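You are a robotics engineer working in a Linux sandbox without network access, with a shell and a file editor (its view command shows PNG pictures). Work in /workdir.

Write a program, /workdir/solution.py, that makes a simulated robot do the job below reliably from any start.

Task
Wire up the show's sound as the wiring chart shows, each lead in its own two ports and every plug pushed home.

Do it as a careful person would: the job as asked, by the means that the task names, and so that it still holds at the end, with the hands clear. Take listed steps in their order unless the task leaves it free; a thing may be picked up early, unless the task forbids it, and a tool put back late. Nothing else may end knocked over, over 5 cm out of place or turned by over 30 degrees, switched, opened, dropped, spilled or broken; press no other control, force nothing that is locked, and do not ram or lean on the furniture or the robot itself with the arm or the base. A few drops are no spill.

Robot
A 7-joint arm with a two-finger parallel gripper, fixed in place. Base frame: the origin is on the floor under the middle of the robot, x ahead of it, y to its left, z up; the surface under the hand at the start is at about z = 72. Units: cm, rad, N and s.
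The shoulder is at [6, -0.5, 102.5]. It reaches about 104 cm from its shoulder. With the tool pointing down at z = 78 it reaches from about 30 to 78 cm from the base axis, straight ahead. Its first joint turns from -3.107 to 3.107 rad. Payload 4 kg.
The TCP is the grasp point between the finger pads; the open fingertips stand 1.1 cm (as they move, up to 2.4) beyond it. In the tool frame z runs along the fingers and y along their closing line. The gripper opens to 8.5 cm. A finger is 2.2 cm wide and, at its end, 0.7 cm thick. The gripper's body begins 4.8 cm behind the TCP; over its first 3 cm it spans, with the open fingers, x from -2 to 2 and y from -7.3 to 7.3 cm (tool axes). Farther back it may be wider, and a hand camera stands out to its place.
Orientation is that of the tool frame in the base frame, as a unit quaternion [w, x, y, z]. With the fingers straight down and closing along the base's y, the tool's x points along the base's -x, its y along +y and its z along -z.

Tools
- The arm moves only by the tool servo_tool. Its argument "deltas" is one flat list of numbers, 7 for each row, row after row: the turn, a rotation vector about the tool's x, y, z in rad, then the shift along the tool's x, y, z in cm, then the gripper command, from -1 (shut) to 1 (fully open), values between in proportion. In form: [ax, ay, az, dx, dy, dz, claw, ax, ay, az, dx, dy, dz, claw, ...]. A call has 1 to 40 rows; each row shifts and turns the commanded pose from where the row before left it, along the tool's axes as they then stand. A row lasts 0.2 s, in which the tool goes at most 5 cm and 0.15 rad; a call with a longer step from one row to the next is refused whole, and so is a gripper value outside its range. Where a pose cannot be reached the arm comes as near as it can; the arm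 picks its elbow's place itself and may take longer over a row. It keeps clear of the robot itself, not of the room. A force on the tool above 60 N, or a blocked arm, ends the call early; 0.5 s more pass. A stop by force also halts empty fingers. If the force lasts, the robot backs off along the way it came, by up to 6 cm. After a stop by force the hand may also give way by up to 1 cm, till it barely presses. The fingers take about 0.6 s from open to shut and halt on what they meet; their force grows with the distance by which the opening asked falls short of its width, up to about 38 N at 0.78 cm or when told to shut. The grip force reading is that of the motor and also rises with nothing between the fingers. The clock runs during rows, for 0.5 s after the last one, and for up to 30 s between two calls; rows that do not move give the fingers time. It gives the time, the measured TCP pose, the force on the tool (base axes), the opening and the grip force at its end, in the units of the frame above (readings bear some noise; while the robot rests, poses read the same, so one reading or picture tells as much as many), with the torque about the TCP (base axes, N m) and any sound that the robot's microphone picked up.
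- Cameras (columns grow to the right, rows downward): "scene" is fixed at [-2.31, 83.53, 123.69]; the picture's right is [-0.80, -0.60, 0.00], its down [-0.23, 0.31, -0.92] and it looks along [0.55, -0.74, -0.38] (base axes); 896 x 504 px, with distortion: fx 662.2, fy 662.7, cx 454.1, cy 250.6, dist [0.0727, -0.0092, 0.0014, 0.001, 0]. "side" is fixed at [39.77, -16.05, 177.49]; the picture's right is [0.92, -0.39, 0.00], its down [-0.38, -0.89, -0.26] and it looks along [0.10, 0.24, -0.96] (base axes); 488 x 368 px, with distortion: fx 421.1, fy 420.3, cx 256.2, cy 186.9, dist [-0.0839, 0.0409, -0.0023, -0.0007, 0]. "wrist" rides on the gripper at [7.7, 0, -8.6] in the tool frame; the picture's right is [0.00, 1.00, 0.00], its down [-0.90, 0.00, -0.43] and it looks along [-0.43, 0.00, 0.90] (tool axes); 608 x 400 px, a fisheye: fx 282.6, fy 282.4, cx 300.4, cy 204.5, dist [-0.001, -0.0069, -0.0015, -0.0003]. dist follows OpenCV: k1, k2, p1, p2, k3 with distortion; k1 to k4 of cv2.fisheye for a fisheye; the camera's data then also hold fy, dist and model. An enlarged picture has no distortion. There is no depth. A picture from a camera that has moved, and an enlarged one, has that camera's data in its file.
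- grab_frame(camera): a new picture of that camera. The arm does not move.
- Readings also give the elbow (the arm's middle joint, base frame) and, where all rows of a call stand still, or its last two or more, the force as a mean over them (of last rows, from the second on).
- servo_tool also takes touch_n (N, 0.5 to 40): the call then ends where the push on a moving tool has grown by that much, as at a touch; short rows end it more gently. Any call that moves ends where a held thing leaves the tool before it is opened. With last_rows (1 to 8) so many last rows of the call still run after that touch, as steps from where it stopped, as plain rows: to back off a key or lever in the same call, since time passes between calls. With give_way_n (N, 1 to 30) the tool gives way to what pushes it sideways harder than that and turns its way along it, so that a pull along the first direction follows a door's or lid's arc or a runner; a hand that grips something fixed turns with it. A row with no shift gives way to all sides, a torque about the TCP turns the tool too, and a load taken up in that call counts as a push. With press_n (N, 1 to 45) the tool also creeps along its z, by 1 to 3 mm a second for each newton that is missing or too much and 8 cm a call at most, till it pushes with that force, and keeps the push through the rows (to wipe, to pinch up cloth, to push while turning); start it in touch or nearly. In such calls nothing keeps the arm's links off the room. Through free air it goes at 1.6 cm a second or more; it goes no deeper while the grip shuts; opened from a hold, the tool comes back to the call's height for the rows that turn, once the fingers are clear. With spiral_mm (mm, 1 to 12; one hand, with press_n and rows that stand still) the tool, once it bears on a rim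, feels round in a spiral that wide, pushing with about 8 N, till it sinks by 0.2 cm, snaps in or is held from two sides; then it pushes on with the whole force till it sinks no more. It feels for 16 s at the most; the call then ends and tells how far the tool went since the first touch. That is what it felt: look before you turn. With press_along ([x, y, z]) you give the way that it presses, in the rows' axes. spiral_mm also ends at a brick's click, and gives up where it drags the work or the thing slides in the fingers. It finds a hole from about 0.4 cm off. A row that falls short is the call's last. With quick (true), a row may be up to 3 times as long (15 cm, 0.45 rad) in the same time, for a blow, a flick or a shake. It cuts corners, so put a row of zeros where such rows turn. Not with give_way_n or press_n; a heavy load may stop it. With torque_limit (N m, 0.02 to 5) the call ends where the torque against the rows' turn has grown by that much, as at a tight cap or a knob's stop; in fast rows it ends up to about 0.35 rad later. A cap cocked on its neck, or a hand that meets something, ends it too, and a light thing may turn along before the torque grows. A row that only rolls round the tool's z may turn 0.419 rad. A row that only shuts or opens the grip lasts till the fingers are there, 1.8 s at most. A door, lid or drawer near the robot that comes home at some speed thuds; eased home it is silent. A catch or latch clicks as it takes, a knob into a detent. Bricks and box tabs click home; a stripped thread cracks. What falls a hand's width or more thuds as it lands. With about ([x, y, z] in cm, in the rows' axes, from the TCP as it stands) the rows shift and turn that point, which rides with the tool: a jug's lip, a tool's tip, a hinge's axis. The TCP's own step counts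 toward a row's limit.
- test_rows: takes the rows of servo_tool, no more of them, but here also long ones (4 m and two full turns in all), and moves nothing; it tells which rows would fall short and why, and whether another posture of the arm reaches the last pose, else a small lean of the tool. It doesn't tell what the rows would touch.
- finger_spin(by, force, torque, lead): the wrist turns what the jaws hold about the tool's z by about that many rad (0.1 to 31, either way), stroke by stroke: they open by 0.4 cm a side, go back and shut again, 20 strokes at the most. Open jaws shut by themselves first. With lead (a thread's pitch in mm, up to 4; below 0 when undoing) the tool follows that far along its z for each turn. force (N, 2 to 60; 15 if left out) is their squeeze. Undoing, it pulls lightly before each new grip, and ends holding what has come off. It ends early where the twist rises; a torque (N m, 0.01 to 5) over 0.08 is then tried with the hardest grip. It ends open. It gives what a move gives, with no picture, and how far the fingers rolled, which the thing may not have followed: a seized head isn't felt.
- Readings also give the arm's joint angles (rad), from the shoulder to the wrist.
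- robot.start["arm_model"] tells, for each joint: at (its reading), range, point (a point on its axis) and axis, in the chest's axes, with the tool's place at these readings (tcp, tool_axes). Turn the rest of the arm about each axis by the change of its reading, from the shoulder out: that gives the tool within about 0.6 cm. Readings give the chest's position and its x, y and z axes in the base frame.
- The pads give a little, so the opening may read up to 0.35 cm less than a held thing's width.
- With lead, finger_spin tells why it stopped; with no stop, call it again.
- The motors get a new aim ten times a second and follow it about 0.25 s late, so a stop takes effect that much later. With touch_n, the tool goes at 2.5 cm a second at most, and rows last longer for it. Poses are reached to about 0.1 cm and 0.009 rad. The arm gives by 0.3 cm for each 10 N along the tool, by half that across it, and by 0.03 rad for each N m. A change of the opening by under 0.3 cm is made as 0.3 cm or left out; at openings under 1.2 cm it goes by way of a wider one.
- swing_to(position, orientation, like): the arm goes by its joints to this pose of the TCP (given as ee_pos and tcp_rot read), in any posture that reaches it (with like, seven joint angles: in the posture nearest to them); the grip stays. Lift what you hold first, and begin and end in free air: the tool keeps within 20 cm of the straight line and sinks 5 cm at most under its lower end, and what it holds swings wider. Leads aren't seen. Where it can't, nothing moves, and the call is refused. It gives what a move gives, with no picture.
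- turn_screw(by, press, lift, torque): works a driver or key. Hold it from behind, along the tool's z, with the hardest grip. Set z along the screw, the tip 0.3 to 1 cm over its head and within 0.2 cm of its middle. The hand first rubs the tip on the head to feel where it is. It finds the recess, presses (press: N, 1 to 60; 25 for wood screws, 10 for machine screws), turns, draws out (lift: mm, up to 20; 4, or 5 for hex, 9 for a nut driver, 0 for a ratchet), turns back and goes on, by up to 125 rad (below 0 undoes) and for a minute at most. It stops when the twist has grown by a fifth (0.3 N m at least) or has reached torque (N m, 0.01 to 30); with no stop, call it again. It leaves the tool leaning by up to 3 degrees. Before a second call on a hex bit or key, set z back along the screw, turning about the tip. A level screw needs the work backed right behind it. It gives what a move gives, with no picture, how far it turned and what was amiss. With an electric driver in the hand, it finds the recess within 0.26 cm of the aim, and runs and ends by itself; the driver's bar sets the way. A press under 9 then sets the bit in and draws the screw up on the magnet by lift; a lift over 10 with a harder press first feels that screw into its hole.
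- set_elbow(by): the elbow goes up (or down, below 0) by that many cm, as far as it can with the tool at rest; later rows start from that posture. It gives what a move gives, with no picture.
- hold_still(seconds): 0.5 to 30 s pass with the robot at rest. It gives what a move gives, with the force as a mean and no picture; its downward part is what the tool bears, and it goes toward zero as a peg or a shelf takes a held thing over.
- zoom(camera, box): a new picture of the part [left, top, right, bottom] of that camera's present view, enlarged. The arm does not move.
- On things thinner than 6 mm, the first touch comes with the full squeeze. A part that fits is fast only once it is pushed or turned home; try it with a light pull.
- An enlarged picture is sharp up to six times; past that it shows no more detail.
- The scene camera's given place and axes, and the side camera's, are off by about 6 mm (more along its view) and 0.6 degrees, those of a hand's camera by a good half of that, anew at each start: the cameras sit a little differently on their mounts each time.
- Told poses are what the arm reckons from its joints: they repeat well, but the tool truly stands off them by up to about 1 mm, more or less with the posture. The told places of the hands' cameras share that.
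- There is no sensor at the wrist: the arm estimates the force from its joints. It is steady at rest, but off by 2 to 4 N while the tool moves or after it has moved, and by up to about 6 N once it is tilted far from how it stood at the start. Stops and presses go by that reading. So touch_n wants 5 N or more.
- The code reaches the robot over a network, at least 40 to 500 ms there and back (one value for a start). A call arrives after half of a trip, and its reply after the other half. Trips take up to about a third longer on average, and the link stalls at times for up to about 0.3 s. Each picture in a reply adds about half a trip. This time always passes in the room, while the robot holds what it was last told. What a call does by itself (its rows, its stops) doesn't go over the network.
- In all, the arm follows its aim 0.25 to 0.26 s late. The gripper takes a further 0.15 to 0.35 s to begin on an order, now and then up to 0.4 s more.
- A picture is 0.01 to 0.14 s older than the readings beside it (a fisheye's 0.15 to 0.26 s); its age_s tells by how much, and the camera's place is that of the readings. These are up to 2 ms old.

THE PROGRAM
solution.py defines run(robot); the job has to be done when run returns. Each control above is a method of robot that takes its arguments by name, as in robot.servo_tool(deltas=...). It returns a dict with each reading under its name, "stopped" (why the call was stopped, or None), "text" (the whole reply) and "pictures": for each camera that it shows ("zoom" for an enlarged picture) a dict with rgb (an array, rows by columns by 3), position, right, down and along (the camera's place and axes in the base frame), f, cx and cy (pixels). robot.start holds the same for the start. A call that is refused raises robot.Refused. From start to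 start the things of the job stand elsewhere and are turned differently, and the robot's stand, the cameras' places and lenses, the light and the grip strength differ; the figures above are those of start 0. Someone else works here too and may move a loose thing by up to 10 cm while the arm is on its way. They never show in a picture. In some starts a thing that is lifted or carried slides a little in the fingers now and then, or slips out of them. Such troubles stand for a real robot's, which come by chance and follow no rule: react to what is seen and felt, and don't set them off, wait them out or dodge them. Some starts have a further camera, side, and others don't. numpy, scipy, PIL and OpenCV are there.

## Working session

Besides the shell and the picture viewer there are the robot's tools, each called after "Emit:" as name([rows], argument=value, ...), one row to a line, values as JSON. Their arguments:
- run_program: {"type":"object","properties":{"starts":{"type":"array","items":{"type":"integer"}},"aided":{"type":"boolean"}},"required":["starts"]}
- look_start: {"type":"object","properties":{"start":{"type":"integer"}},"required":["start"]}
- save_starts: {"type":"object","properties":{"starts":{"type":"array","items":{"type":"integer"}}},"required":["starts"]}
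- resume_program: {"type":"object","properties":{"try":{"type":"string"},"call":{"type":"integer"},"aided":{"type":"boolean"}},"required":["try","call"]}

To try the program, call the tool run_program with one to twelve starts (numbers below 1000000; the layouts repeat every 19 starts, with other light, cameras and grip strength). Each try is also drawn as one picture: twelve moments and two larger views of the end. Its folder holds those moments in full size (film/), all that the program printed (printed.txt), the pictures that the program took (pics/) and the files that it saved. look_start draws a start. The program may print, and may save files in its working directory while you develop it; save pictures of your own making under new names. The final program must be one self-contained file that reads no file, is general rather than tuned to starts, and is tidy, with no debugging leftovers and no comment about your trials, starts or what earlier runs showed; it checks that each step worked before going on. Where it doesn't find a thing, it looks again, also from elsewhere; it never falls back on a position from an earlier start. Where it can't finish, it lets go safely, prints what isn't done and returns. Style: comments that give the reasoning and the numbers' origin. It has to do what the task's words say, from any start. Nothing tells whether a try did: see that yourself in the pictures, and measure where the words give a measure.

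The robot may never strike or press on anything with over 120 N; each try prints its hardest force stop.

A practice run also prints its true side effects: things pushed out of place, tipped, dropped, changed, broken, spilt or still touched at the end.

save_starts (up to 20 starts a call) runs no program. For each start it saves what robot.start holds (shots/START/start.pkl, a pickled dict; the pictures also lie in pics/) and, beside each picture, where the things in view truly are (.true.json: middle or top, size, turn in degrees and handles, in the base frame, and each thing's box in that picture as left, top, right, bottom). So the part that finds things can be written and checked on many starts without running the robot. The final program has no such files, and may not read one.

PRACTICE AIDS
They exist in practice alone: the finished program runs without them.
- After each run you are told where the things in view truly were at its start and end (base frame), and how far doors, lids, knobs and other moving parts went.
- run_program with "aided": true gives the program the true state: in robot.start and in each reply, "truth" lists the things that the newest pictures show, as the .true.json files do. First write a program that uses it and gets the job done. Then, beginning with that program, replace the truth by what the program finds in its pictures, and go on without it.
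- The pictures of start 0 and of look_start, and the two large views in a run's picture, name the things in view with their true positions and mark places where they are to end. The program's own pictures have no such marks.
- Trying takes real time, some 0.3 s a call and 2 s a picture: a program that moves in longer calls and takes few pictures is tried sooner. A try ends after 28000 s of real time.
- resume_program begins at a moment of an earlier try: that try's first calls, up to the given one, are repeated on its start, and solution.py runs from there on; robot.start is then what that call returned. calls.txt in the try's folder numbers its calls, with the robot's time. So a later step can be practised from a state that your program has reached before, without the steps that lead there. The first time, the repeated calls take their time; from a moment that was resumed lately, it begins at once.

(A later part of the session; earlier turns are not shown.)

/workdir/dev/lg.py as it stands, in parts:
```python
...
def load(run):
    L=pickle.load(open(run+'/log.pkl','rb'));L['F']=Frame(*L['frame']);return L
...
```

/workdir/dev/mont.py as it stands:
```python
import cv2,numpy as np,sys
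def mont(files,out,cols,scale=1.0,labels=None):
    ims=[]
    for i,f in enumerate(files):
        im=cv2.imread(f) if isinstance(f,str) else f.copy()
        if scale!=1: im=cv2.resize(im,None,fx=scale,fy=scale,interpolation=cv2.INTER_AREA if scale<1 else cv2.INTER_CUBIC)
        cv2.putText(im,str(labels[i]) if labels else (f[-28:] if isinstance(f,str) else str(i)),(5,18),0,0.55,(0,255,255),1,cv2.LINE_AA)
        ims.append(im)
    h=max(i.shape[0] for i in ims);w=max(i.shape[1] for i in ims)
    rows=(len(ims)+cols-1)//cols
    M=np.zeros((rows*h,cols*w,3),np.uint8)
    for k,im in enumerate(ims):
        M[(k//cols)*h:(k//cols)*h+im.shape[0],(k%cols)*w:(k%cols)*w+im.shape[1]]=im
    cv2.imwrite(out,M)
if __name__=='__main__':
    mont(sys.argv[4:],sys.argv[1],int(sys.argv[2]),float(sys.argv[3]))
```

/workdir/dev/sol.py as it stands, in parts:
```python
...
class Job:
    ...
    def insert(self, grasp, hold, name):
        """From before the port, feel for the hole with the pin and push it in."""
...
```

Emit:
run_program(starts=[409,410,411,412,413,414,415,416,417,418])

```text
start 409: the program ran to its end; ended at 729 s after 528 calls; force stops 0; side effects: none; picture: runs/063_start409/film.png
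truly, at the start (base frame, cm): red lead middle [64.2, -23.5, 72.3]; red plug middle [49.5, -27.2, 72.6], turned -59.0 degrees; red plug middle [50.9, -30.7, 72.6], turned 98.0 degrees; blue lead middle [56.5, -26.2, 72.6]; blue plug middle [41.9, -23.0, 72.6], turned 84.0 degrees; blue plug middle [41.7, -26.8, 72.6], turned -73.0 degrees; yellow lead middle [47.3, -35.5, 72.3]; yellow plug middle [32.3, -37.4, 72.6], turned -66.0 degrees; yellow plug middle [33.3, -41.1, 72.6], turned 67.0 degrees; white lead middle [13.3, -18.2, 72.3]; white plug middle [29.2, -19.6, 72.7], turned -99.0 degrees; white plug middle [28.4, -23.3, 72.7], turned -98.0 degrees; green lead middle [6.9, -39.1, 72.3]; green plug middle [22.5, -36.1, 72.7], turned 74.0 degrees; green plug middle [22.8, -39.9, 72.7], turned -77.0 degrees; orange lead middle [18.7, -31.7, 72.3]
truly, at the end (base frame, cm): red lead middle [55.9, -31.4, 74.4]; red plug middle [70.5, -42.3, 76.0], turned 180.0 degrees; red plug middle [41.9, -42.3, 76.0], turned 178.0 degrees; blue lead middle [50.7, -31.1, 74.5]; blue plug middle [62.5, -42.3, 76.0], turned 3.0 degrees; blue plug middle [37.5, -42.3, 76.0], turned 179.0 degrees; yellow lead middle [49.7, -28.0, 73.7]; yellow plug middle [54.5, -42.3, 76.0], turned 169.0 degrees; yellow plug middle [46.3, -42.3, 76.0], turned 37.0 degrees; white lead middle [22.6, -28.0, 73.9]; white plug middle [31.5, -43.1, 76.0], turned -180.0 degrees; white plug middle [14.2, -43.1, 76.0], turned -179.0 degrees; green lead middle [18.3, -29.1, 73.7]; green plug middle [9.4, -43.1, 76.0], turned -180.0 degrees; green plug middle [27.1, -43.1, 76.0], turned -179.0 degrees; orange lead middle [10.1, -31.2, 74.2]
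All six leads are plugged in as the chart shows.

start 410: the program ran to its end; ended at 879 s after 620 calls; force stops 0; side effects: none; picture: runs/063_start410/film.png
truly, at the start (base frame, cm): red lead middle [21.7, 38.8, 72.4]; red plug middle [32.4, 28.1, 72.6], turned -157.0 degrees; red plug middle [35.3, 32.1, 72.6], turned -115.0 degrees; blue lead middle [32.2, 35.7, 72.3]; blue plug middle [38.6, 22.7, 72.6], turned -142.0 degrees; blue plug middle [42.5, 23.9, 72.6], turned 56.0 degrees; yellow lead middle [28.8, 49.2, 72.3]; yellow plug middle [36.8, 36.9, 72.6], turned 33.0 degrees; yellow plug middle [40.0, 38.8, 72.6], turned -150.0 degrees; white lead middle [50.5, 4.3, 72.4]; white plug middle [37.1, 12.9, 72.7], turned -128.0 degrees; white plug middle [39.5, 15.7, 72.7], turned -135.0 degrees; green lead middle [70.4, 8.7, 72.3]; green plug middle [57.4, 16.8, 72.7], turned -125.0 degrees; green plug middle [59.1, 20.2, 72.7], turned 67.0 degrees; orange lead middle [61.7, -2.2, 72.3]
truly, at the end (base frame, cm): red lead middle [28.3, 37.4, 74.5]; red plug middle [26.0, 55.0, 76.0], turned 136.0 degrees; red plug middle [46.2, 34.8, 76.0], turned -49.0 degrees; blue lead middle [32.2, 35.6, 74.4]; blue plug middle [31.7, 49.3, 76.0], turned 138.0 degrees; blue plug middle [49.3, 31.7, 76.0], turned -45.0 degrees; yellow lead middle [28.7, 35.6, 73.5]; yellow plug middle [37.3, 43.7, 76.0], turned 136.0 degrees; yellow plug middle [43.1, 37.9, 76.0], turned -52.0 degrees; white lead middle [52.5, 10.5, 73.9]; white plug middle [66.4, 15.8, 76.0], turned 135.0 degrees; white plug middle [54.2, 28.0, 76.0], turned 135.0 degrees; green lead middle [53.4, 9.2, 74.2]; green plug middle [69.8, 12.4, 76.0], turned 134.0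 degrees; green plug middle [57.3, 24.9, 76.0], turned -42.0 degrees; orange lead middle [59.6, 5.5, 74.1]
All six leads are plugged in as the chart shows.

start 411: the program ran to its end; ended at 867 s after 529 calls; force stops 0; side effects: none; picture: runs/063_start411/film.png
truly, at the start (base frame, cm): red lead middle [71.3, -29.0, 72.3]; red plug middle [57.2, -34.6, 72.6], turned 81.0 degrees; red plug middle [59.0, -37.9, 72.6], turned 100.0 degrees; blue lead middle [56.3, -20.2, 70.6]; blue plug middle [41.6, -23.3, 72.6], turned 113.0 degrees; blue plug middle [43.3, -26.9, 72.6], turned 115.0 degrees; yellow lead middle [63.0, -45.7, 72.3]; yellow plug middle [49.3, -41.4, 72.6], turned -111.0 degrees; yellow plug middle [47.7, -44.9, 72.6], turned 54.0 degrees; white lead middle [12.2, -22.8, 72.3]; white plug middle [28.1, -23.6, 72.7], turned -94.0 degrees; white plug middle [27.5, -27.3, 72.7], turned -96.0 degrees; green lead middle [19.4, -43.2, 72.3]; green plug middle [35.3, -43.1, 72.7], turned 67.0 degrees; green plug middle [34.8, -46.8, 72.7], turned -90.0 degrees; orange lead middle [18.9, -31.6, 72.3]
truly, at the end (base frame, cm): red lead middle [61.3, -36.1, 74.1]; red plug middle [75.5, -47.3, 76.0], turned 180.0 degrees; red plug middle [46.9, -47.3, 76.0], turned 1.0 degrees; blue lead middle [55.2, -35.4, 74.1]; blue plug middle [67.5, -47.3, 76.0], turned -180.0 degrees; blue plug middle [42.5, -47.3, 76.0], turned -180.0 degrees; yellow lead middle [57.4, -33.5, 73.4]; yellow plug middle [59.5, -47.3, 76.0], turned 1.0 degrees; yellow plug middle [51.3, -47.3, 76.0], turned 174.0 degrees; white lead middle [26.7, -33.9, 73.7]; white plug middle [19.2, -48.1, 76.0], turned -177.0 degrees; white plug middle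 [36.5, -48.1, 76.0], turned -177.0 degrees; green lead middle [24.0, -34.1, 74.1]; green plug middle [14.4, -48.1, 76.0], turned -2.0 degrees; green plug middle [32.1, -48.1, 76.0], turned -88.0 degrees; orange lead middle [15.8, -35.2, 74.1]
All six leads are plugged in as the chart shows.

start 412: the program ran to its end; ended at 824 s after 567 calls; force stops 0; side effects: none; picture: runs/063_start412/film.png
truly, at the start (base frame, cm): red lead middle [53.4, 57.2, 72.4]; red plug middle [44.5, 43.2, 72.6], turned 3.0 degrees; red plug middle [49.7, 44.8, 72.6], turned -124.0 degrees; blue lead middle [39.3, 53.8, 72.3]; blue plug middle [34.9, 39.3, 72.6], turned 161.0 degrees; blue plug middle [38.7, 38.7, 72.6], turned 123.0 degrees; yellow lead middle [55.1, 46.5, 72.4]; yellow plug middle [52.9, 31.7, 72.6], turned 173.0 degrees; yellow plug middle [56.6, 32.0, 72.6], turned -47.0 degrees; white lead middle [35.1, 3.1, 72.3]; white plug middle [33.2, 18.9, 72.7], turned 163.0 degrees; white plug middle [37.0, 18.9, 72.7], turned 6.0 degrees; green lead middle [54.5, -1.9, 72.3]; green plug middle [50.8, 13.1, 72.7], turned -175.0 degrees; green plug middle [54.5, 14.2, 72.7], turned 19.0 degrees; orange lead middle [51.2, 7.9, 72.3]
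truly, at the end (base frame, cm): red lead middle [46.2, 46.1, 74.5]; red plug middle [57.3, 60.5, 76.0], turned -90.0 degrees; red plug middle [57.3, 31.9, 76.0], turned -91.0 degrees; blue lead middle [45.0, 40.4, 74.2]; blue plug middle [57.3, 52.5, 76.0], turned 94.0 degrees; blue plug middle [57.3, 27.5, 76.0], turned 89.0 degrees; yellow lead middle [42.7, 40.7, 74.5]; yellow plug middle [57.3, 44.5, 76.0], turned -87.0 degrees; yellow plug middle [57.3, 36.3, 76.0], turned 91.0 degrees; white lead middle [44.0, 12.8, 73.9]; white plug middle [58.1, 4.2, 76.0], turned 76.0 degrees; white plug middle [58.1, 21.5, 76.0], turned 133.0 degrees; green lead middle [50.8, 1.9, 73.7]; green plug middle [58.1, -0.6, 76.0], turned 89.0 degrees; green plug middle [58.1, 17.1, 76.0], turned 90.0 degrees; orange lead middle [51.0, -1.6, 74.3]
All six leads are plugged in as the chart shows.

start 413: the program ran to its end; ended at 1175 s after 714 calls; force stops 0; side effects: none; picture: runs/063_start413/film.png
truly, at the start (base frame, cm): red lead middle [28.6, 70.1, 72.6]; red plug middle [32.6, 55.9, 72.6], turned -153.0 degrees; red plug middle [34.6, 56.3, 72.6], turned -152.0 degrees; blue lead middle [27.5, 68.3, 72.3]; blue plug middle [25.2, 53.3, 72.6], turned -7.0 degrees; blue plug middle [27.6, 53.3, 72.6], turned -1.0 degrees; yellow lead middle [37.6, 63.6, 72.3]; yellow plug middle [41.0, 48.7, 72.6], turned 35.0 degrees; yellow plug middle [44.2, 50.6, 72.6], turned -163.0 degrees; white lead middle [37.2, 11.7, 72.6]; white plug middle [23.6, 19.2, 72.7], turned 68.0 degrees; white plug middle [28.7, 24.3, 72.8], turned -149.0 degrees; green lead middle [46.3, 19.4, 72.3]; green plug middle [42.3, 33.3, 72.7], turned -161.0 degrees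; green plug middle [45.6, 35.3, 72.7], turned 34.0 degrees; orange lead middle [32.9, 21.9, 72.3]
truly, at the end (base frame, cm): red lead middle [37.5, 60.8, 74.7]; red plug middle [47.3, 75.5, 76.0], turned 90.0 degrees; red plug middle [47.3, 46.9, 76.0], turned -90.0 degrees; blue lead middle [35.2, 54.0, 74.2]; blue plug middle [47.3, 67.5, 76.0], turned -97.0 degrees; blue plug middle [47.3, 42.5, 76.0], turned 91.0 degrees; yellow lead middle [34.1, 51.7, 73.4]; yellow plug middle [47.3, 59.5, 76.0], turned -126.0 degrees; yellow plug middle [47.3, 51.3, 76.0], turned 93.0 degrees; white lead middle [33.0, 27.6, 74.3]; white plug middle [48.1, 19.2, 76.0], turned -117.0 degrees; white plug middle [48.1, 36.5, 76.0], turned 90.0 degrees; green lead middle [36.1, 21.9, 73.7]; green plug middle [48.1, 14.4, 76.0], turned -88.0 degrees; green plug middle [48.1, 32.1, 76.0], turned -88.0 degrees; orange lead middle [35.8, 15.5, 73.6]
All six leads are plugged in as the chart shows.

start 414: the program ran to its end; ended at 1024 s after 658 calls; force stops 0; side effects: none; picture: runs/063_start414/film.png
truly, at the start (base frame, cm): red lead middle [46.1, 48.6, 72.4]; red plug middle [37.4, 35.9, 72.6], turned 149.0 degrees; red plug middle [40.8, 34.6, 72.6], turned 155.0 degrees; blue lead middle [29.2, 37.5, 72.2]; blue plug middle [36.4, 24.3, 72.6], turned -144.0 degrees; blue plug middle [39.5, 26.5, 72.6], turned -144.0 degrees; yellow lead middle [48.7, 42.4, 72.4]; yellow plug middle [48.0, 26.0, 72.6], turned 180.0 degrees; yellow plug middle [52.8, 29.5, 72.6], turned 176.0 degrees; white lead middle [28.9, 0.3, 72.3]; white plug middle [29.4, 16.2, 72.7], turned 155.0 degrees; white plug middle [33.1, 15.7, 72.7], turned -2.0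 degrees; green lead middle [50.6, -11.3, 72.3]; green plug middle [47.9, 3.0, 72.7], turned -161.0 degrees; green plug middle [51.3, 4.6, 72.7], turned 29.0 degrees; orange lead middle [43.4, -1.6, 72.3]
truly, at the end (base frame, cm): red lead middle [44.0, 42.6, 74.2]; red plug middle [52.3, 55.5, 76.0], turned -87.0 degrees; red plug middle [52.3, 26.9, 76.0], turned 89.0 degrees; blue lead middle [40.8, 34.7, 73.8]; blue plug middle [52.3, 47.5, 76.0], turned -91.0 degrees; blue plug middle [52.3, 22.5, 76.0], turned 93.0 degrees; yellow lead middle [43.2, 42.7, 73.7]; yellow plug middle [52.3, 39.5, 76.0], turned -103.0 degrees; yellow plug middle [52.3, 31.3, 76.0], turned -91.0 degrees; white lead middle [38.5, 4.7, 73.9]; white plug middle [53.1, 16.5, 76.0], turned -90.0 degrees; white plug middle [53.1, -0.8, 76.0], turned -89.0 degrees; green lead middle [39.9, 2.9, 73.6]; green plug middle [53.1, -5.6, 76.0], turned -4.0 degrees; green plug middle [53.1, 12.1, 76.0], turned 90.0 degrees; orange lead middle [40.1, -3.9, 74.2]
A step did not work: seen from close by, the plug can't be taken.
All six leads are plugged in as the chart shows.

start 415: the program ran to its end; ended at 958 s after 565 calls; force stops 0; side effects: none; picture: runs/063_start415/film.png
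truly, at the start (base frame, cm): red lead middle [72.4, 8.2, 72.3]; red plug middle [57.9, 4.2, 72.6], turned -53.0 degrees; red plug middle [59.4, 0.6, 72.6], turned -35.0 degrees; blue lead middle [64.0, 18.6, 72.3]; blue plug middle [51.9, 9.5, 72.6], turned 125.0 degrees; blue plug middle [54.5, 6.8, 72.6], turned 87.0 degrees; yellow lead middle [75.7, 10.9, 72.5]; yellow plug middle [65.2, -0.3, 72.6], turned 167.0 degrees; yellow plug middle [68.7, -2.3, 72.6], turned 140.0 degrees; white lead middle [32.5, -6.2, 72.2]; white plug middle [44.6, 4.1, 72.7], turned -56.0 degrees; white plug middle [46.7, 0.9, 72.7], turned -56.0 degrees; green lead middle [37.5, -31.4, 72.3]; green plug middle [46.6, -19.0, 72.7], turned -23.0 degrees; green plug middle [49.8, -21.1, 72.7], turned -30.0 degrees; orange lead middle [42.2, -23.0, 72.3]
truly, at the end (base frame, cm): red lead middle [76.5, 9.1, 73.8]; red plug middle [86.8, 12.9, 76.0], turned -135.0 degrees; red plug middle [66.6, -7.4, 76.0], turned -135.0 degrees; blue lead middle [64.0, 7.0, 73.8]; blue plug middle [81.2, 7.2, 76.0], turned -136.0 degrees; blue plug middle [63.5, -10.5, 76.0], turned -138.0 degrees; yellow lead middle [62.0, 8.3, 74.0]; yellow plug middle [75.5, 1.6, 76.0], turned -137.0 degrees; yellow plug middle [69.7, -4.2, 76.0], turned 49.0 degrees; white lead middle [43.7, -11.5, 73.8]; white plug middle [47.6, -27.5, 76.0], turned -135.0 degrees; white plug middle [59.8, -15.3, 76.0], turned -148.0 degrees; green lead middle [39.5, -21.6, 74.6]; green plug middle [44.2, -30.9, 76.0], turned 44.0 degrees; green plug middle [56.7, -18.4, 76.0], turned 38.0 degrees; orange lead middle [37.8, -25.5, 74.8]
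All six leads are plugged in as the chart shows.

start 416: the program ran to its end; ended at 951 s after 584 calls; force stops 0; side effects: none; picture: runs/063_start416/film.png
truly, at the start (base frame, cm): red lead middle [50.8, 29.0, 72.3]; red plug middle [47.7, 14.2, 72.6], turned 138.0 degrees; red plug middle [51.5, 13.9, 72.6], turned 156.0 degrees; blue lead middle [42.9, 37.1, 72.3]; blue plug middle [39.9, 22.2, 72.6], turned 167.0 degrees; blue plug middle [43.7, 21.9, 72.6], turned 129.0 degrees; yellow lead middle [61.3, 34.6, 72.3]; yellow plug middle [57.5, 21.3, 72.6], turned -26.0 degrees; yellow plug middle [60.8, 19.3, 72.6], turned 142.0 degrees; white lead middle [40.4, -18.9, 72.3]; white plug middle [38.0, -3.2, 72.7], turned 161.0 degrees; white plug middle [41.8, -3.0, 72.7], turned 76.0 degrees; green lead middle [55.1, -15.4, 72.3]; green plug middle [58.2, 0.2, 72.7], turned 145.0 degrees; green plug middle [61.8, -1.0, 72.7], turned -12.0 degrees; orange lead middle [44.5, -10.7, 72.4]
truly, at the end (base frame, cm): red lead middle [51.1, 30.9, 74.4]; red plug middle [62.3, 45.5, 76.0], turned -94.0 degrees; red plug middle [62.3, 16.9, 76.0], turned -90.0 degrees; blue lead middle [50.0, 25.6, 74.0]; blue plug middle [62.3, 37.5, 76.0], turned -99.0 degrees; blue plug middle [62.3, 12.5, 76.0], turned -92.0 degrees; yellow lead middle [48.2, 25.6, 74.0]; yellow plug middle [62.3, 29.5, 76.0], turned 110.0 degrees; yellow plug middle [62.3, 21.3, 76.0], turned -93.0 degrees; white lead middle [49.1, -2.0, 74.6]; white plug middle [63.1, -10.8, 76.0], turned 86.0 degrees; white plug middle [63.1, 6.5, 76.0], turned -90.0 degrees; green lead middle [50.3, -4.6, 74.1]; green plug middle [63.1, -15.6, 76.0], turned 87.0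 degrees; green plug middle [63.1, 2.1, 76.0], turned 89.0 degrees; orange lead middle [50.0, -14.4, 74.1]
A step did not work: the port can't be reached with the plug held like this.
All six leads are plugged in as the chart shows.

start 417: the program ran to its end; ended at 1793 s after 1093 calls; force stops 0; side effects: none; picture: runs/063_start417/film.png
truly, at the start (base frame, cm): red lead middle [75.6, -32.5, 72.3]; red plug middle [61.3, -27.4, 72.6], turned 18.0 degrees; red plug middle [60.5, -31.1, 72.6], turned 60.0 degrees; blue lead middle [61.2, -22.3, 72.3]; blue plug middle [47.0, -27.5, 72.6], turned 108.0 degrees; blue plug middle [48.7, -30.9, 72.6], turned 64.0 degrees; yellow lead middle [73.0, -40.3, 72.3]; yellow plug middle [58.9, -36.2, 72.6], turned -105.0 degrees; yellow plug middle [57.7, -39.8, 72.6], turned 60.0 degrees; white lead middle [29.1, -20.2, 72.3]; white plug middle [44.9, -18.4, 72.7], turned 73.0 degrees; white plug middle [44.9, -22.1, 72.7], turned -84.0 degrees; green lead middle [20.6, -39.3, 72.3]; green plug middle [36.5, -38.8, 72.7], turned 68.0 degrees; green plug middle [36.2, -42.5, 72.7], turned -89.0 degrees; orange lead middle [19.9, -28.3, 72.3]
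truly, at the end (base frame, cm): red lead middle [66.1, -31.2, 74.3]; red plug middle [80.5, -42.3, 76.0], turned 180.0 degrees; red plug middle [51.9, -42.3, 76.0], turned 172.0 degrees; blue lead middle [60.6, -30.0, 73.9]; blue plug middle [72.5, -42.3, 76.0], turned 179.0 degrees; blue plug middle [47.5, -42.3, 76.0], turned 3.0 degrees; yellow lead middle [60.6, -28.0, 73.9]; yellow plug middle [64.5, -42.3, 76.0], turned 39.0 degrees; yellow plug middle [56.3, -42.3, 76.0], turned 169.0 degrees; white lead middle [32.8, -29.0, 73.8]; white plug middle [24.2, -43.1, 76.0], turned 179.0 degrees; white plug middle [41.5, -43.1, 76.0], turned -2.0 degrees; green lead middle [28.5, -29.0, 73.8]; green plug middle [19.4, -43.1, 76.0], turned -1.0 degrees; green plug middle [37.1, -43.1, 76.0], turned -172.0 degrees; orange lead middle [20.5, -31.1, 73.6]
A step did not work: no orange plug is seen.
A step did not work: the arm was stopped over the table.
A step did not work: there is no plug in MIXER MON.
A step did not work: a finger came down on something.
A step did not work: the arm was stopped over the table.
A step did not work: no white plug is seen.
A step did not work: the arm was stopped over the table.
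A step did not work: the arm was stopped over the table.
All six leads are plugged in as the chart shows.

start 418: the program ran to its end; ended at 773 s after 549 calls; force stops 0; side effects: none; picture: runs/063_start418/film.png
truly, at the start (base frame, cm): red lead middle [52.7, 39.7, 72.3]; red plug middle [48.4, 24.9, 72.6], turned 58.0 degrees; red plug middle [51.7, 25.0, 72.6], turned 168.0 degrees; blue lead middle [41.6, 34.3, 72.3]; blue plug middle [39.7, 19.3, 72.6], turned 171.0 degrees; blue plug middle [43.5, 19.2, 72.6], turned 133.0 degrees; yellow lead middle [57.7, 33.3, 72.4]; yellow plug middle [57.9, 18.3, 72.6], turned -177.0 degrees; yellow plug middle [61.4, 18.7, 72.6], turned -165.0 degrees; white lead middle [38.4, -9.6, 72.3]; white plug middle [39.9, 6.6, 72.7], turned -7.0 degrees; white plug middle [43.5, 5.2, 72.7], turned 30.0 degrees; green lead middle [59.2, -16.8, 72.3]; green plug middle [58.2, -1.0, 72.7], turned 160.0 degrees; green plug middle [62.0, -1.2, 72.7], turned 3.0 degrees; orange lead middle [45.3, -11.7, 72.3]
truly, at the end (base frame, cm): red lead middle [50.6, 30.7, 74.6]; red plug middle [62.3, 45.5, 76.0], turned 99.0 degrees; red plug middle [62.3, 16.9, 76.0], turned -100.0 degrees; blue lead middle [49.9, 25.7, 73.9]; blue plug middle [62.3, 37.5, 76.0], turned -117.0 degrees; blue plug middle [62.3, 12.5, 76.0], turned 91.0 degrees; yellow lead middle [48.5, 26.6, 73.9]; yellow plug middle [62.3, 29.5, 76.0], turned -92.0 degrees; yellow plug middle [62.3, 21.3, 76.0], turned -91.0 degrees; white lead middle [49.1, -2.4, 73.8]; white plug middle [63.1, -10.8, 76.0], turned -75.0 degrees; white plug middle [63.1, 6.5, 76.0], turned 89.0 degrees; green lead middle [49.1, -6.5, 73.7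]; green plug middle [63.1, -15.6, 76.0], turned 89.0 degrees; green plug middle [63.1, 2.1, 76.0], turned 83.0 degrees; orange lead middle [50.1, -14.4, 74.1]
All six leads are plugged in as the chart shows.
```

```bash
cd /workdir && cmp solution.py dev/final_v3.py && echo same && python3 dev/noses.py dev/chk/n1.png $(cd runs; ls -d 063_*)
```

```text
same
```

View /workdir/dev/chk/n1.png

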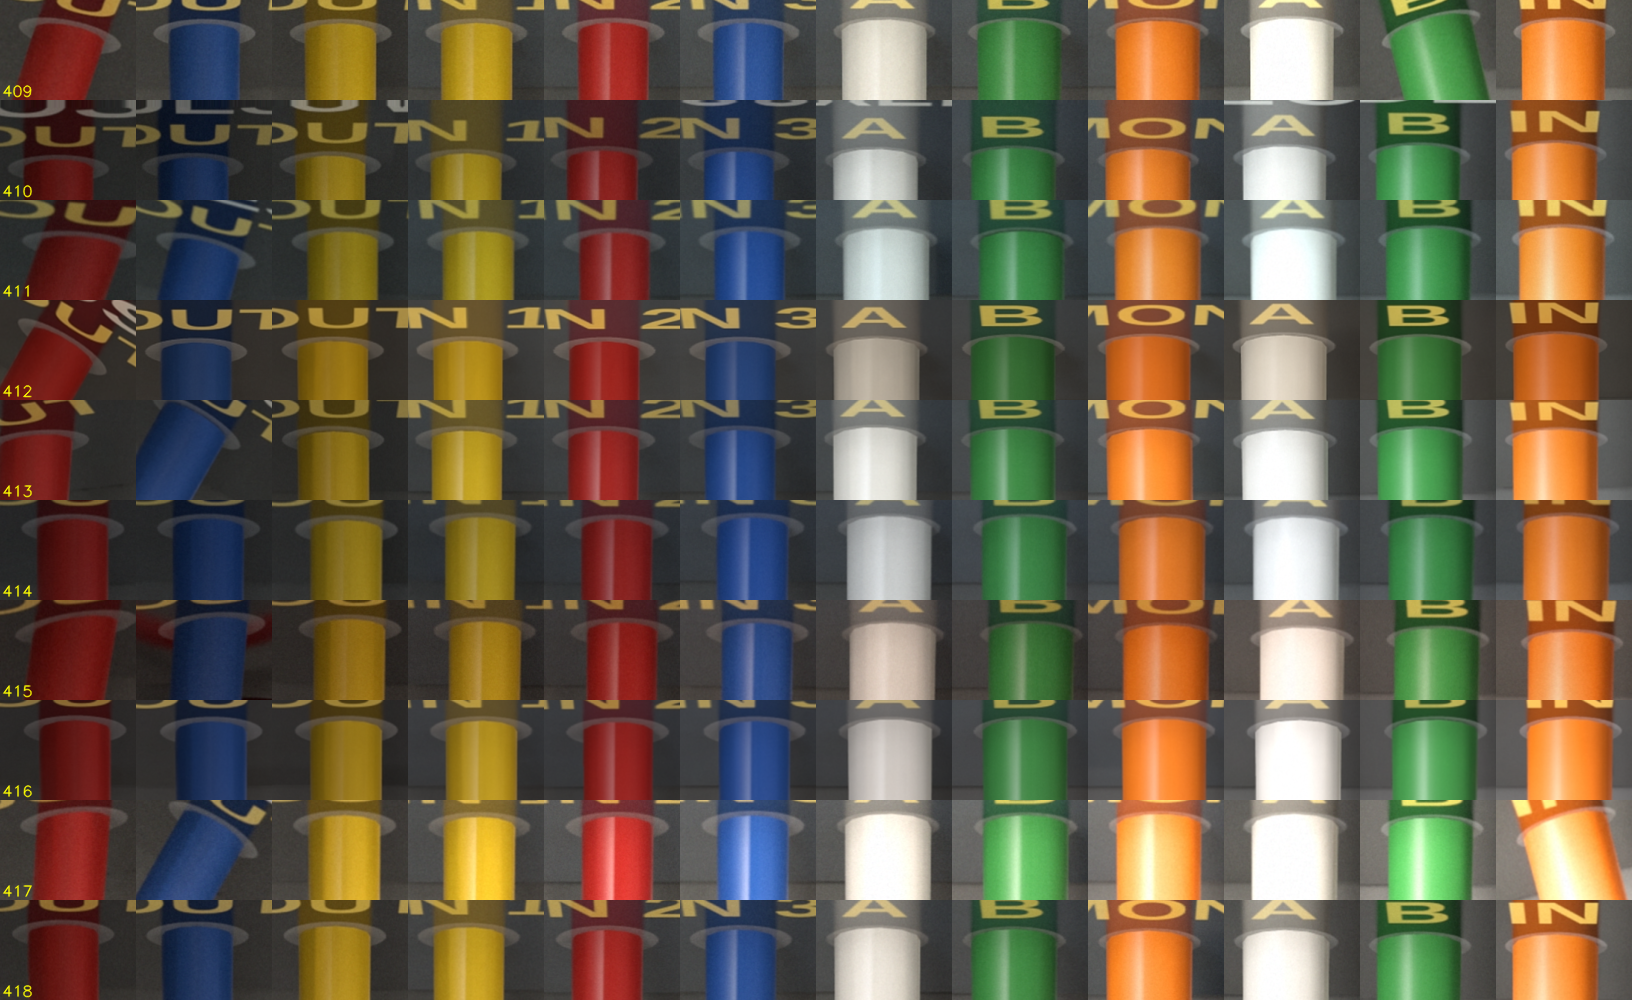

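View /workdir/runs/063_start417/film.png

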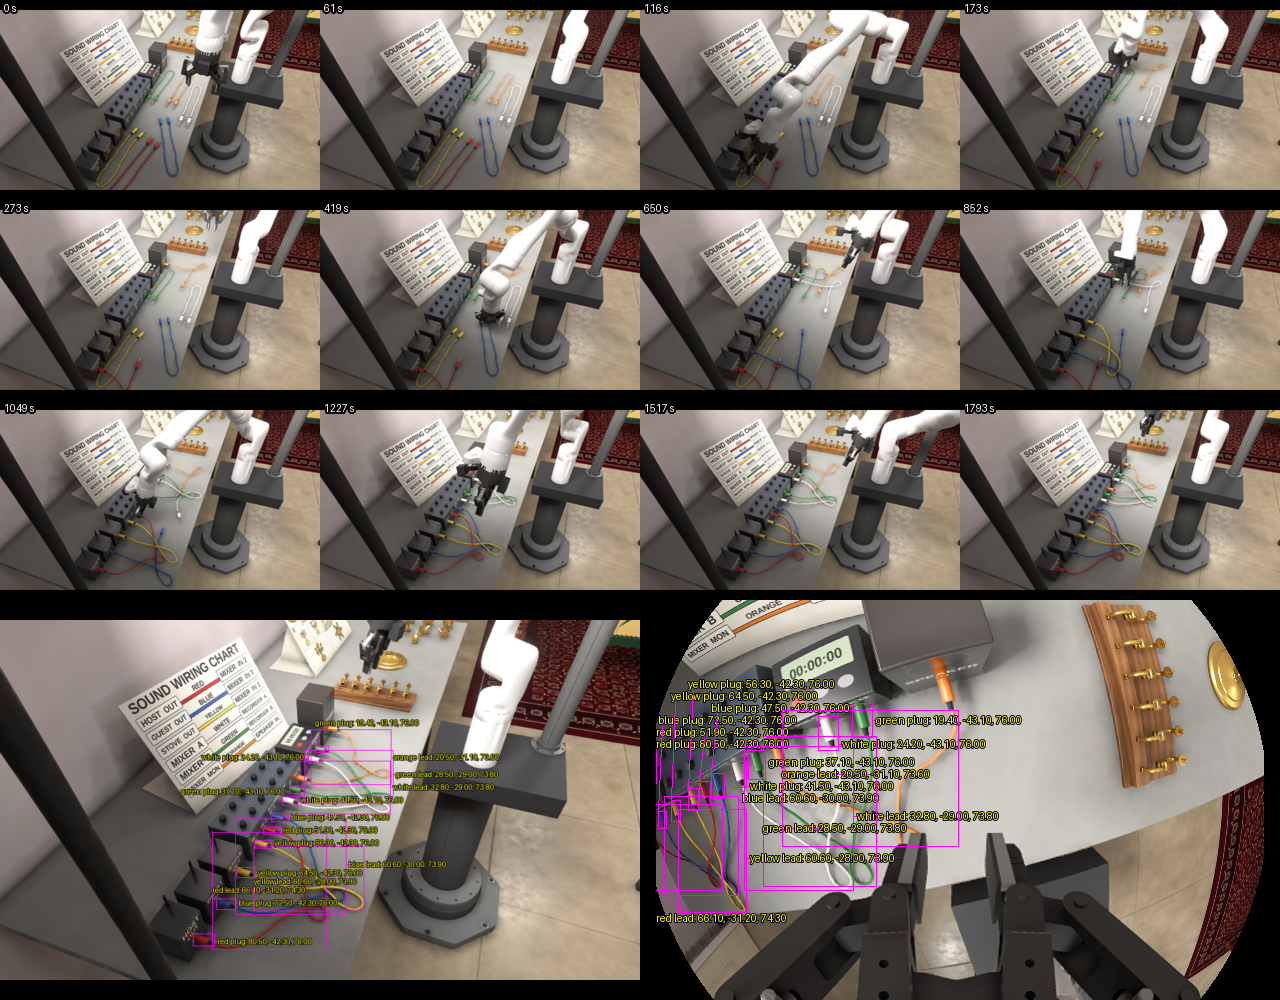

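```bash
cd /workdir && python3 - <<'E'
import glob,json,numpy as np,sys
sys.path.insert(0,'dev')
from mont import mont
r='063_start417'
fs=sorted(glob.glob(f'runs/{r}/pics/*_zoom.json'),key=lambda f:int(f.split('/')[-1].split('_')[0]))
L=[l.split() for l in open(f'runs/{r}/calls.txt')]
zc=[l for l in L if l[-1]=='zoom']
ref=np.array(json.load(open(fs[-4]))['position'])
pick=[];lab=[]
for f,l in zip(fs,zc):
    j=json.load(open(f));p=np.array(j['position'])
    near_look=abs(p[2]-ref[2])<1.2 and abs(p[1]-ref[1])<1.5 and min(abs(p[0]-ref[0]-d) for d in(0,-7,7))<0.6 and j['f']>1500
    hand=p[2]<92 and abs(p[0]-ref[0])<2.5
    if (near_look or hand) and int(l[0])>60:
        print(f.split('/')[-1][:4],'call',l[0],l[1],p,j['f']);pick.append(f.replace('.json','.png'));lab.append('call %s %ss'%(l[0],l[1]))
mont(pick,'dev/chk/o4.png',5,0.5,lab)
E
```

```text
210_ call 181 257.0 [ 32.86 -37.36 100.  ] 1716.0
214_ call 184 259.1 [ 32.87 -37.36 100.  ] 1716.0
791_ call 733 1177.5 [ 32.92 -37.47  99.98] 1713.8
794_ call 736 1179.8 [ 25.92 -37.43 100.  ] 1543.4
797_ call 739 1182.4 [ 39.92 -37.45 100.  ] 1541.5
895_ call 835 1365.6 [ 32.85 -37.43  99.91] 1700.4
899_ call 838 1367.8 [ 25.8  -37.38  99.89] 1516.5
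902_ call 841 1370.5 [ 39.82 -37.47  99.89] 1528.9
1022 call 959 1595.4 [ 32.76 -37.31 100.05] 1722.8
1026 call 962 1597.7 [ 25.77 -37.33 100.04] 1547.0
1030 call 966 1601.8 [ 39.9  -37.36  99.99] 1547.0
1113 call 1048 1747.9 [ 32.75 -41.78  88.28] 978.4
1120 call 1055 1760.0 [ 32.78 -37.29  99.85] 1707.0
1148 call 1082 1784.2 [ 32.85 -37.29  99.89] 1704.8
```

View /workdir/dev/chk/o4.png

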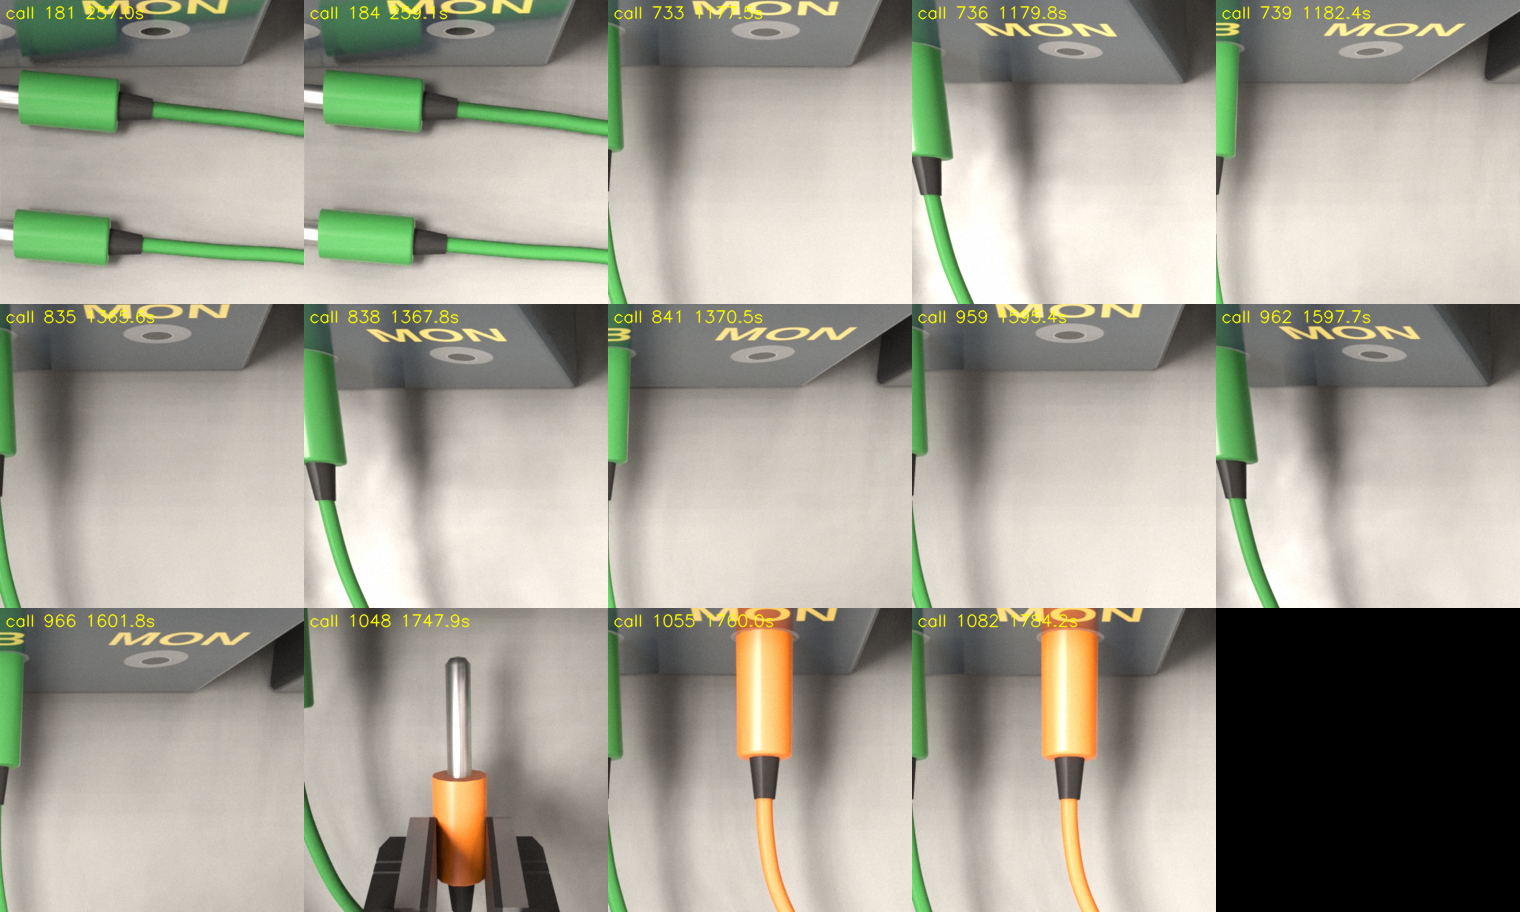

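```bash
cd /workdir && cat dev/src/d_leads.py | sed -n 1,200p; sed -n 1,20p dev/src/c_chart.py; dev/build.sh dev/t5.py
```

```text
# -------------------------------------------------------------------- finding the leads

# A plug's score is 1 if all of it shows.  Under 0.5 it is partly covered, or it is no plug
# but a bundle of cords.
SURE, FAINT = 0.5, 0.28


class Plug:
    """A plug on the table: the middle of its barrel and the heading of its pin."""

    def __init__(self, colour, size, middle, yaw, score):
        self.colour, self.size, self.score = colour, size, score
        self.middle, self.yaw = middle, yaw

    def at(self, ahead):
        return self.middle + np.multiply.outer(ahead, heading(self.yaw))


def undo_glare(layers, rgb, shades):
    """Mend the colour layers where there is glare; shades are rgb with the table as 1."""
    # Once its red is saturated, orange turns yellow.  In true yellow the green is then
    # saturated too, or exceeds the blue by over 0.6; in orange it does by 0.2 to 0.55.
    orange = (rgb[..., 0] > 248) & (rgb[..., 1] < 245) & (shades[..., 1] - shades[..., 2] < 0.58)
    layers["orange"] += layers["yellow"] * orange
    layers["yellow"] *= ~orange
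    # Along a barrel a stripe of up to 0.8 cm, or 11 cells, loses most of its colour.  It is
    # brighter than the table, still tinted, and has the full colour on both sides.
    tint = 1 - shades.min(2) / shades.max(2)
    washed = (shades.max(2) > 1.08) * np.clip((tint - 0.08) / 0.06, 0, 1)
    for layer in layers.values():
        between = cv2.morphologyEx(layer, cv2.MORPH_CLOSE, np.ones((11, 11)))
        layer += np.clip(washed * between - sum(layers.values()), 0, 1)


def table_layers(rgb, seen):
    """The colour layers of a picture of the table, with layers for white and black."""
    table = np.median(rgb[seen], axis=0)
    layers = colour_layers(rgb, table)
    undo_glare(layers, rgb, (rgb + 4) / (table + 4))
    # White and black are told against the table near by, which has glare and shadows.
    grey = rgb.mean(2)
    coarse = cv2.resize(grey, None, fx=0.25, fy=0.25, interpolation=cv2.INTER_AREA)
    ground = cv2.resize(ndimage.percentile_filter(coarse, 60, size=15), grey.shape[::-1]) + 1.0
    neutral = rgb / table * table.mean()
    room = np.maximum(np.minimum(1.75 * ground, 245) - ground, 20)      # glare leaves less
    colourless = sum(layers.values()) < 0.3
    layers["white"] = np.clip((neutral.min(2) - ground) / room * 3 - 1, 0, 1) * colourless
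    layers["black"] = np.clip((0.7 - neutral.max(2) / ground) / 0.2, 0, 1)
    return layers


class TopView:
    """The table as seen from straight above, and what lies on it.

    It is pieced together from tiles: a view, and the two corners of the part that it shows.
    loose gives the size and number of each colour's loose plugs, plugged the ports in use.
    """

    CELL = 0.07     # about a pixel of the enlarged pictures; a cord is 6 cells wide
    LEVEL = 0.6     # the height of the plugs' axes: there the picture is true to place

    def __init__(self, tiles, loose, plugged):
        corners = np.array([corner for _, *pair in tiles for corner in pair])
        self.low, high = corners.min(0), corners.max(0)
        ticks = [np.arange(a, b, self.CELL) for a, b in zip(self.low, high)]
        x, y = np.meshgrid(*ticks, indexing="ij")
        self.points = np.dstack([x, y, np.full_like(x, self.LEVEL)])
        self.layers = {colour: np.zeros(x.shape, np.float32) for colour in (*COLOURS, "black")}
        slant = np.full(x.shape, np.inf)
        for view, (_, right), (_, left) in tiles:
            part = np.s_[:, slice(*np.searchsorted(y[0], (right, left)))]
            rgb, seen = view.sample(self.points[part])
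            # Plugs that are in their ports hang in front of the table in the picture.
            hidden = np.zeros(x.shape, np.uint8)
            for port in plugged:
                box = view.project(port + grid((0, -BARREL - SLEEVE), (-0.9, 0.9), (-0.7, 0.7)))
                outline = self.cells(view.on_plane(box, 2, self.LEVEL))[:, ::-1]
                cv2.fillConvexPoly(hidden, cv2.convexHull(outline.astype(np.int32)), 1)
            # Where tiles overlap, the one that looks most nearly straight down wins.
            shown = seen & (hidden[part] == 0)
            offset = np.where(shown, np.abs(y[part] - (left + right) / 2), np.inf)
            better = offset < slant[part]
            slant[part][better] = offset[better]
            for colour, layer in table_layers(cv2.GaussianBlur(rgb, (0, 0), 0.7), seen).items():
                self.layers[colour][part][better] = layer[better]
        self.seen = np.isfinite(slant)
        self.dark = self.layers.pop("black")
        self.filled = np.minimum(sum(self.layers.values()), 1)
        self.loose_ends = {colour: count for colour, (_, count) in loose.items()}
        self.plugs = [plug for colour, (size, count) in loose.items()
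                      for plug in self.find_plugs(colour, size)[:count]]

    def cells(self, points):
        return (points[..., :2] - self.low) / self.CELL

    def read(self, layer, points):
        cells = np.moveaxis(self.cells(points), -1, 0)
        return ndimage.map_coordinates(layer, cells, order=1, output=float)

    def leads_with(self, loose_ends, but=None):
        """A layer of the leads that have so many loose ends, widened by 0.5 cm."""
        layers = [self.layers[colour] for colour in COLOURS
                  if self.loose_ends.get(colour, 0) == loose_ends and colour != but]
        return cv2.dilate(np.max([0 * self.filled, *layers], 0), np.ones((15, 15)))

    def find_plugs(self, colour, size):
        """Plugs of one colour, the clearest first: a barrel, the black sleeve, then the cord."""
        own = self.layers[colour]
        # Another lead may lie over a plug, so its colour doesn't count against one.
        other = self.filled - own - (self.layers["white"] if colour != "white" else 0)
        other = np.maximum(other, 0)
        without_glints = cv2.morphologyEx(own, cv2.MORPH_CLOSE, np.ones((4, 4)))
        barrel = 2 * np.maximum(without_glints, 0.6 * other) - 1
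        sleeve = 2 * np.maximum(self.dark, 0.35 * other) - 1
        # Only a barrel, not a cord, fills most of a square of 1 cm.
        square = (round(1 / self.CELL),) * 2
        likely = (cv2.blur(barrel, square) > 0.25) & (cv2.blur(own, square) > 0.25)
        starts = self.points[::3, ::3][likely[::3, ::3]]

        def score(places, r=size[0]):
            """For each (x, y, yaw): a full barrel, none of its colour round it, and a tail."""
            def mean(layer, ahead, aside):
                offsets = np.exp(1j * places[:, 2:]) * plan(grid(ahead, aside))
                return self.read(layer, flat(plan(places)[:, None] + offsets)).mean(1)

            along, aside = np.linspace(-1.25, 1.25, 7), (0.13 - r, -0.25, 0, 0.25, r - 0.13)
            body = (mean(barrel, along, aside) + np.minimum(3 * mean(own, along, aside) - 1, 0)
                    - 0.4 * mean(own, along[1:-1], (-r - 0.12, r + 0.12))
                    - 0.3 * mean(own, (-1.6, 1.6), (-0.42, 0.42)))
            tail = (0.75 * mean(sleeve, (-1.75, -1.95, -2.15), (-0.14, 0, 0.14))
                    + 0.25 * mean(barrel, (-2.7, -2.95), [0]))
            return body * (0.6 + 0.4 * tail)

        plugs, yaws = [], rad(np.arange(0, 360, 12))
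        places = np.array([(x, y, yaw) for x, y, _ in starts for yaw in yaws]).reshape(-1, 3)
        scores = score(places)
        while len(scores) and scores.max() > FAINT / 2:
            best = places[scores.argmax()]
            for reach in (0.16, 0.08, 0.04):
                near = best + grid(*[(-1, -0.5, 0, 0.5, 1)] * 3) * [reach, reach, reach * 0.8]
                fits = score(near)
                best = near[fits > fits.max() - 0.003].mean(0)
            plug = Plug(colour, size, np.r_[best[:2], size[0]], best[2], fits.max())
            if plug.score > FAINT and -STRIP < plug.middle[0] < -0.55:
                plugs.append(plug)
            gap = np.abs(plan(places)[:, None] - plan(plug.at(np.linspace(-1.2, 1.2, 7))))
            scores[gap.min(1) < 2 * size[0] - 0.3] = 0      # two barrels can't overlap
        return sorted(plugs, key=lambda plug: -plug.score)

    def follow(self, colour, start, yaws):
        """A cord from a point on, as far as it can be followed: a point every 0.5 cm.

        It leaves in one of those headings.  The 150 best paths so far are carried along.
        """
        own = self.layers[colour]
        # Going on under another lead costs little, over the bare table much.
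        gain = 1.5 * own + 0.45 * (self.filled - own)
        gain = cv2.GaussianBlur(gain, (0, 0), 0.15 / self.CELL) - 0.5
        paths, totals = np.full((len(yaws), 1), plan(start)), np.zeros(len(yaws))
        turns = rad(np.arange(-24, 25, 4))      # a cord bends no tighter than 1.2 cm
        best = (0, paths[0])
        for _ in range(int(2 * CORD_LENGTH)):
            yaws = (yaws[:, None] + turns).ravel()
            ends = np.repeat(paths[:, -1], len(turns)) + 0.5 * np.exp(1j * yaws)
            in_view = self.read(self.seen, flat(ends)) > 0.5
            gains = np.where(in_view, self.read(gain, flat(ends)), -0.5)
            totals = (totals[:, None] - 2 * turns ** 2).ravel() + gains
            keep = np.argsort(-totals)[:150]
            paths = np.column_stack([paths[keep // len(turns)], ends[keep]])
            yaws, totals = yaws[keep], totals[keep]
            if totals[0] > best[0]:
                best = (totals[0], paths[0])
            elif totals[0] < best[0] - 1.5:
                break
        return flat(best[1], CORD_R)

    def trace(self, plug):
        """The cord from a plug's sleeve on."""
        return self.follow(plug.colour, plug.at(-TO_CORD), np.array([plug.yaw + np.pi]))

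    def cord_ends(self, colour, size):
        """Stand-ins for a plug that isn't seen, at the places where its cord is lost to view."""
        labels, count = ndimage.label(self.layers[colour] > 0.5)
        if count == 0:
            return []
        piece = self.points[labels == 1 + np.bincount(labels.ravel())[1:].argmax()]
        cord = piece[[len(piece) // 4]]
        ends = []
        for _ in range(2):      # out to one end, and from there to the other
            cord = self.follow(colour, cord[-1], rad(np.arange(0, 360, 30)))
            if len(cord) > 8:
                along = unit(cord[-2] - cord[-5])
                middle = cord[-2] + TO_CORD * along
                ends.append(Plug(colour, size, middle, np.angle(plan(along)), 0))
        return ends

    def draw(self, layer, points, width, value):
        """Set layer to value along a line through the points."""
        cells = np.round(16 * self.cells(points)[:, ::-1]).astype(np.int32)

# -------------------------------------------------------------------- reading the chart

# Hues in degrees, once the ground is made grey; white has none.
HUES = {"red": 0, "orange": 25, "yellow": 49, "green": 125, "blue": 218}
COLOURS = [*HUES, "white"]


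def colour_layers(rgb, ground):
    """For each colour of lead but white, how much each pixel looks like it, from 0 to 1."""
    hue, saturation, value = cv2.split(cv2.cvtColor((rgb + 4) / (ground + 4), cv2.COLOR_RGB2HSV))
    nearest = np.abs(wrap(rad(hue[..., None] - list(HUES.values())))).argmin(-1)
    # The green is a dull one: its saturation is 0.45, that of the others 0.7.
    vivid = np.clip((saturation - np.where(nearest == 3, 0.17, 0.25)) / 0.2, 0, 1) * (value > 0.25)
    return {colour: (vivid * (nearest == i)).astype(np.float32) for i, colour in enumerate(HUES)}


def on_board(px):
    """Points on a plane that leans behind the mixer about as the chart does, 1 mm a pixel.

2082 solution.py
```

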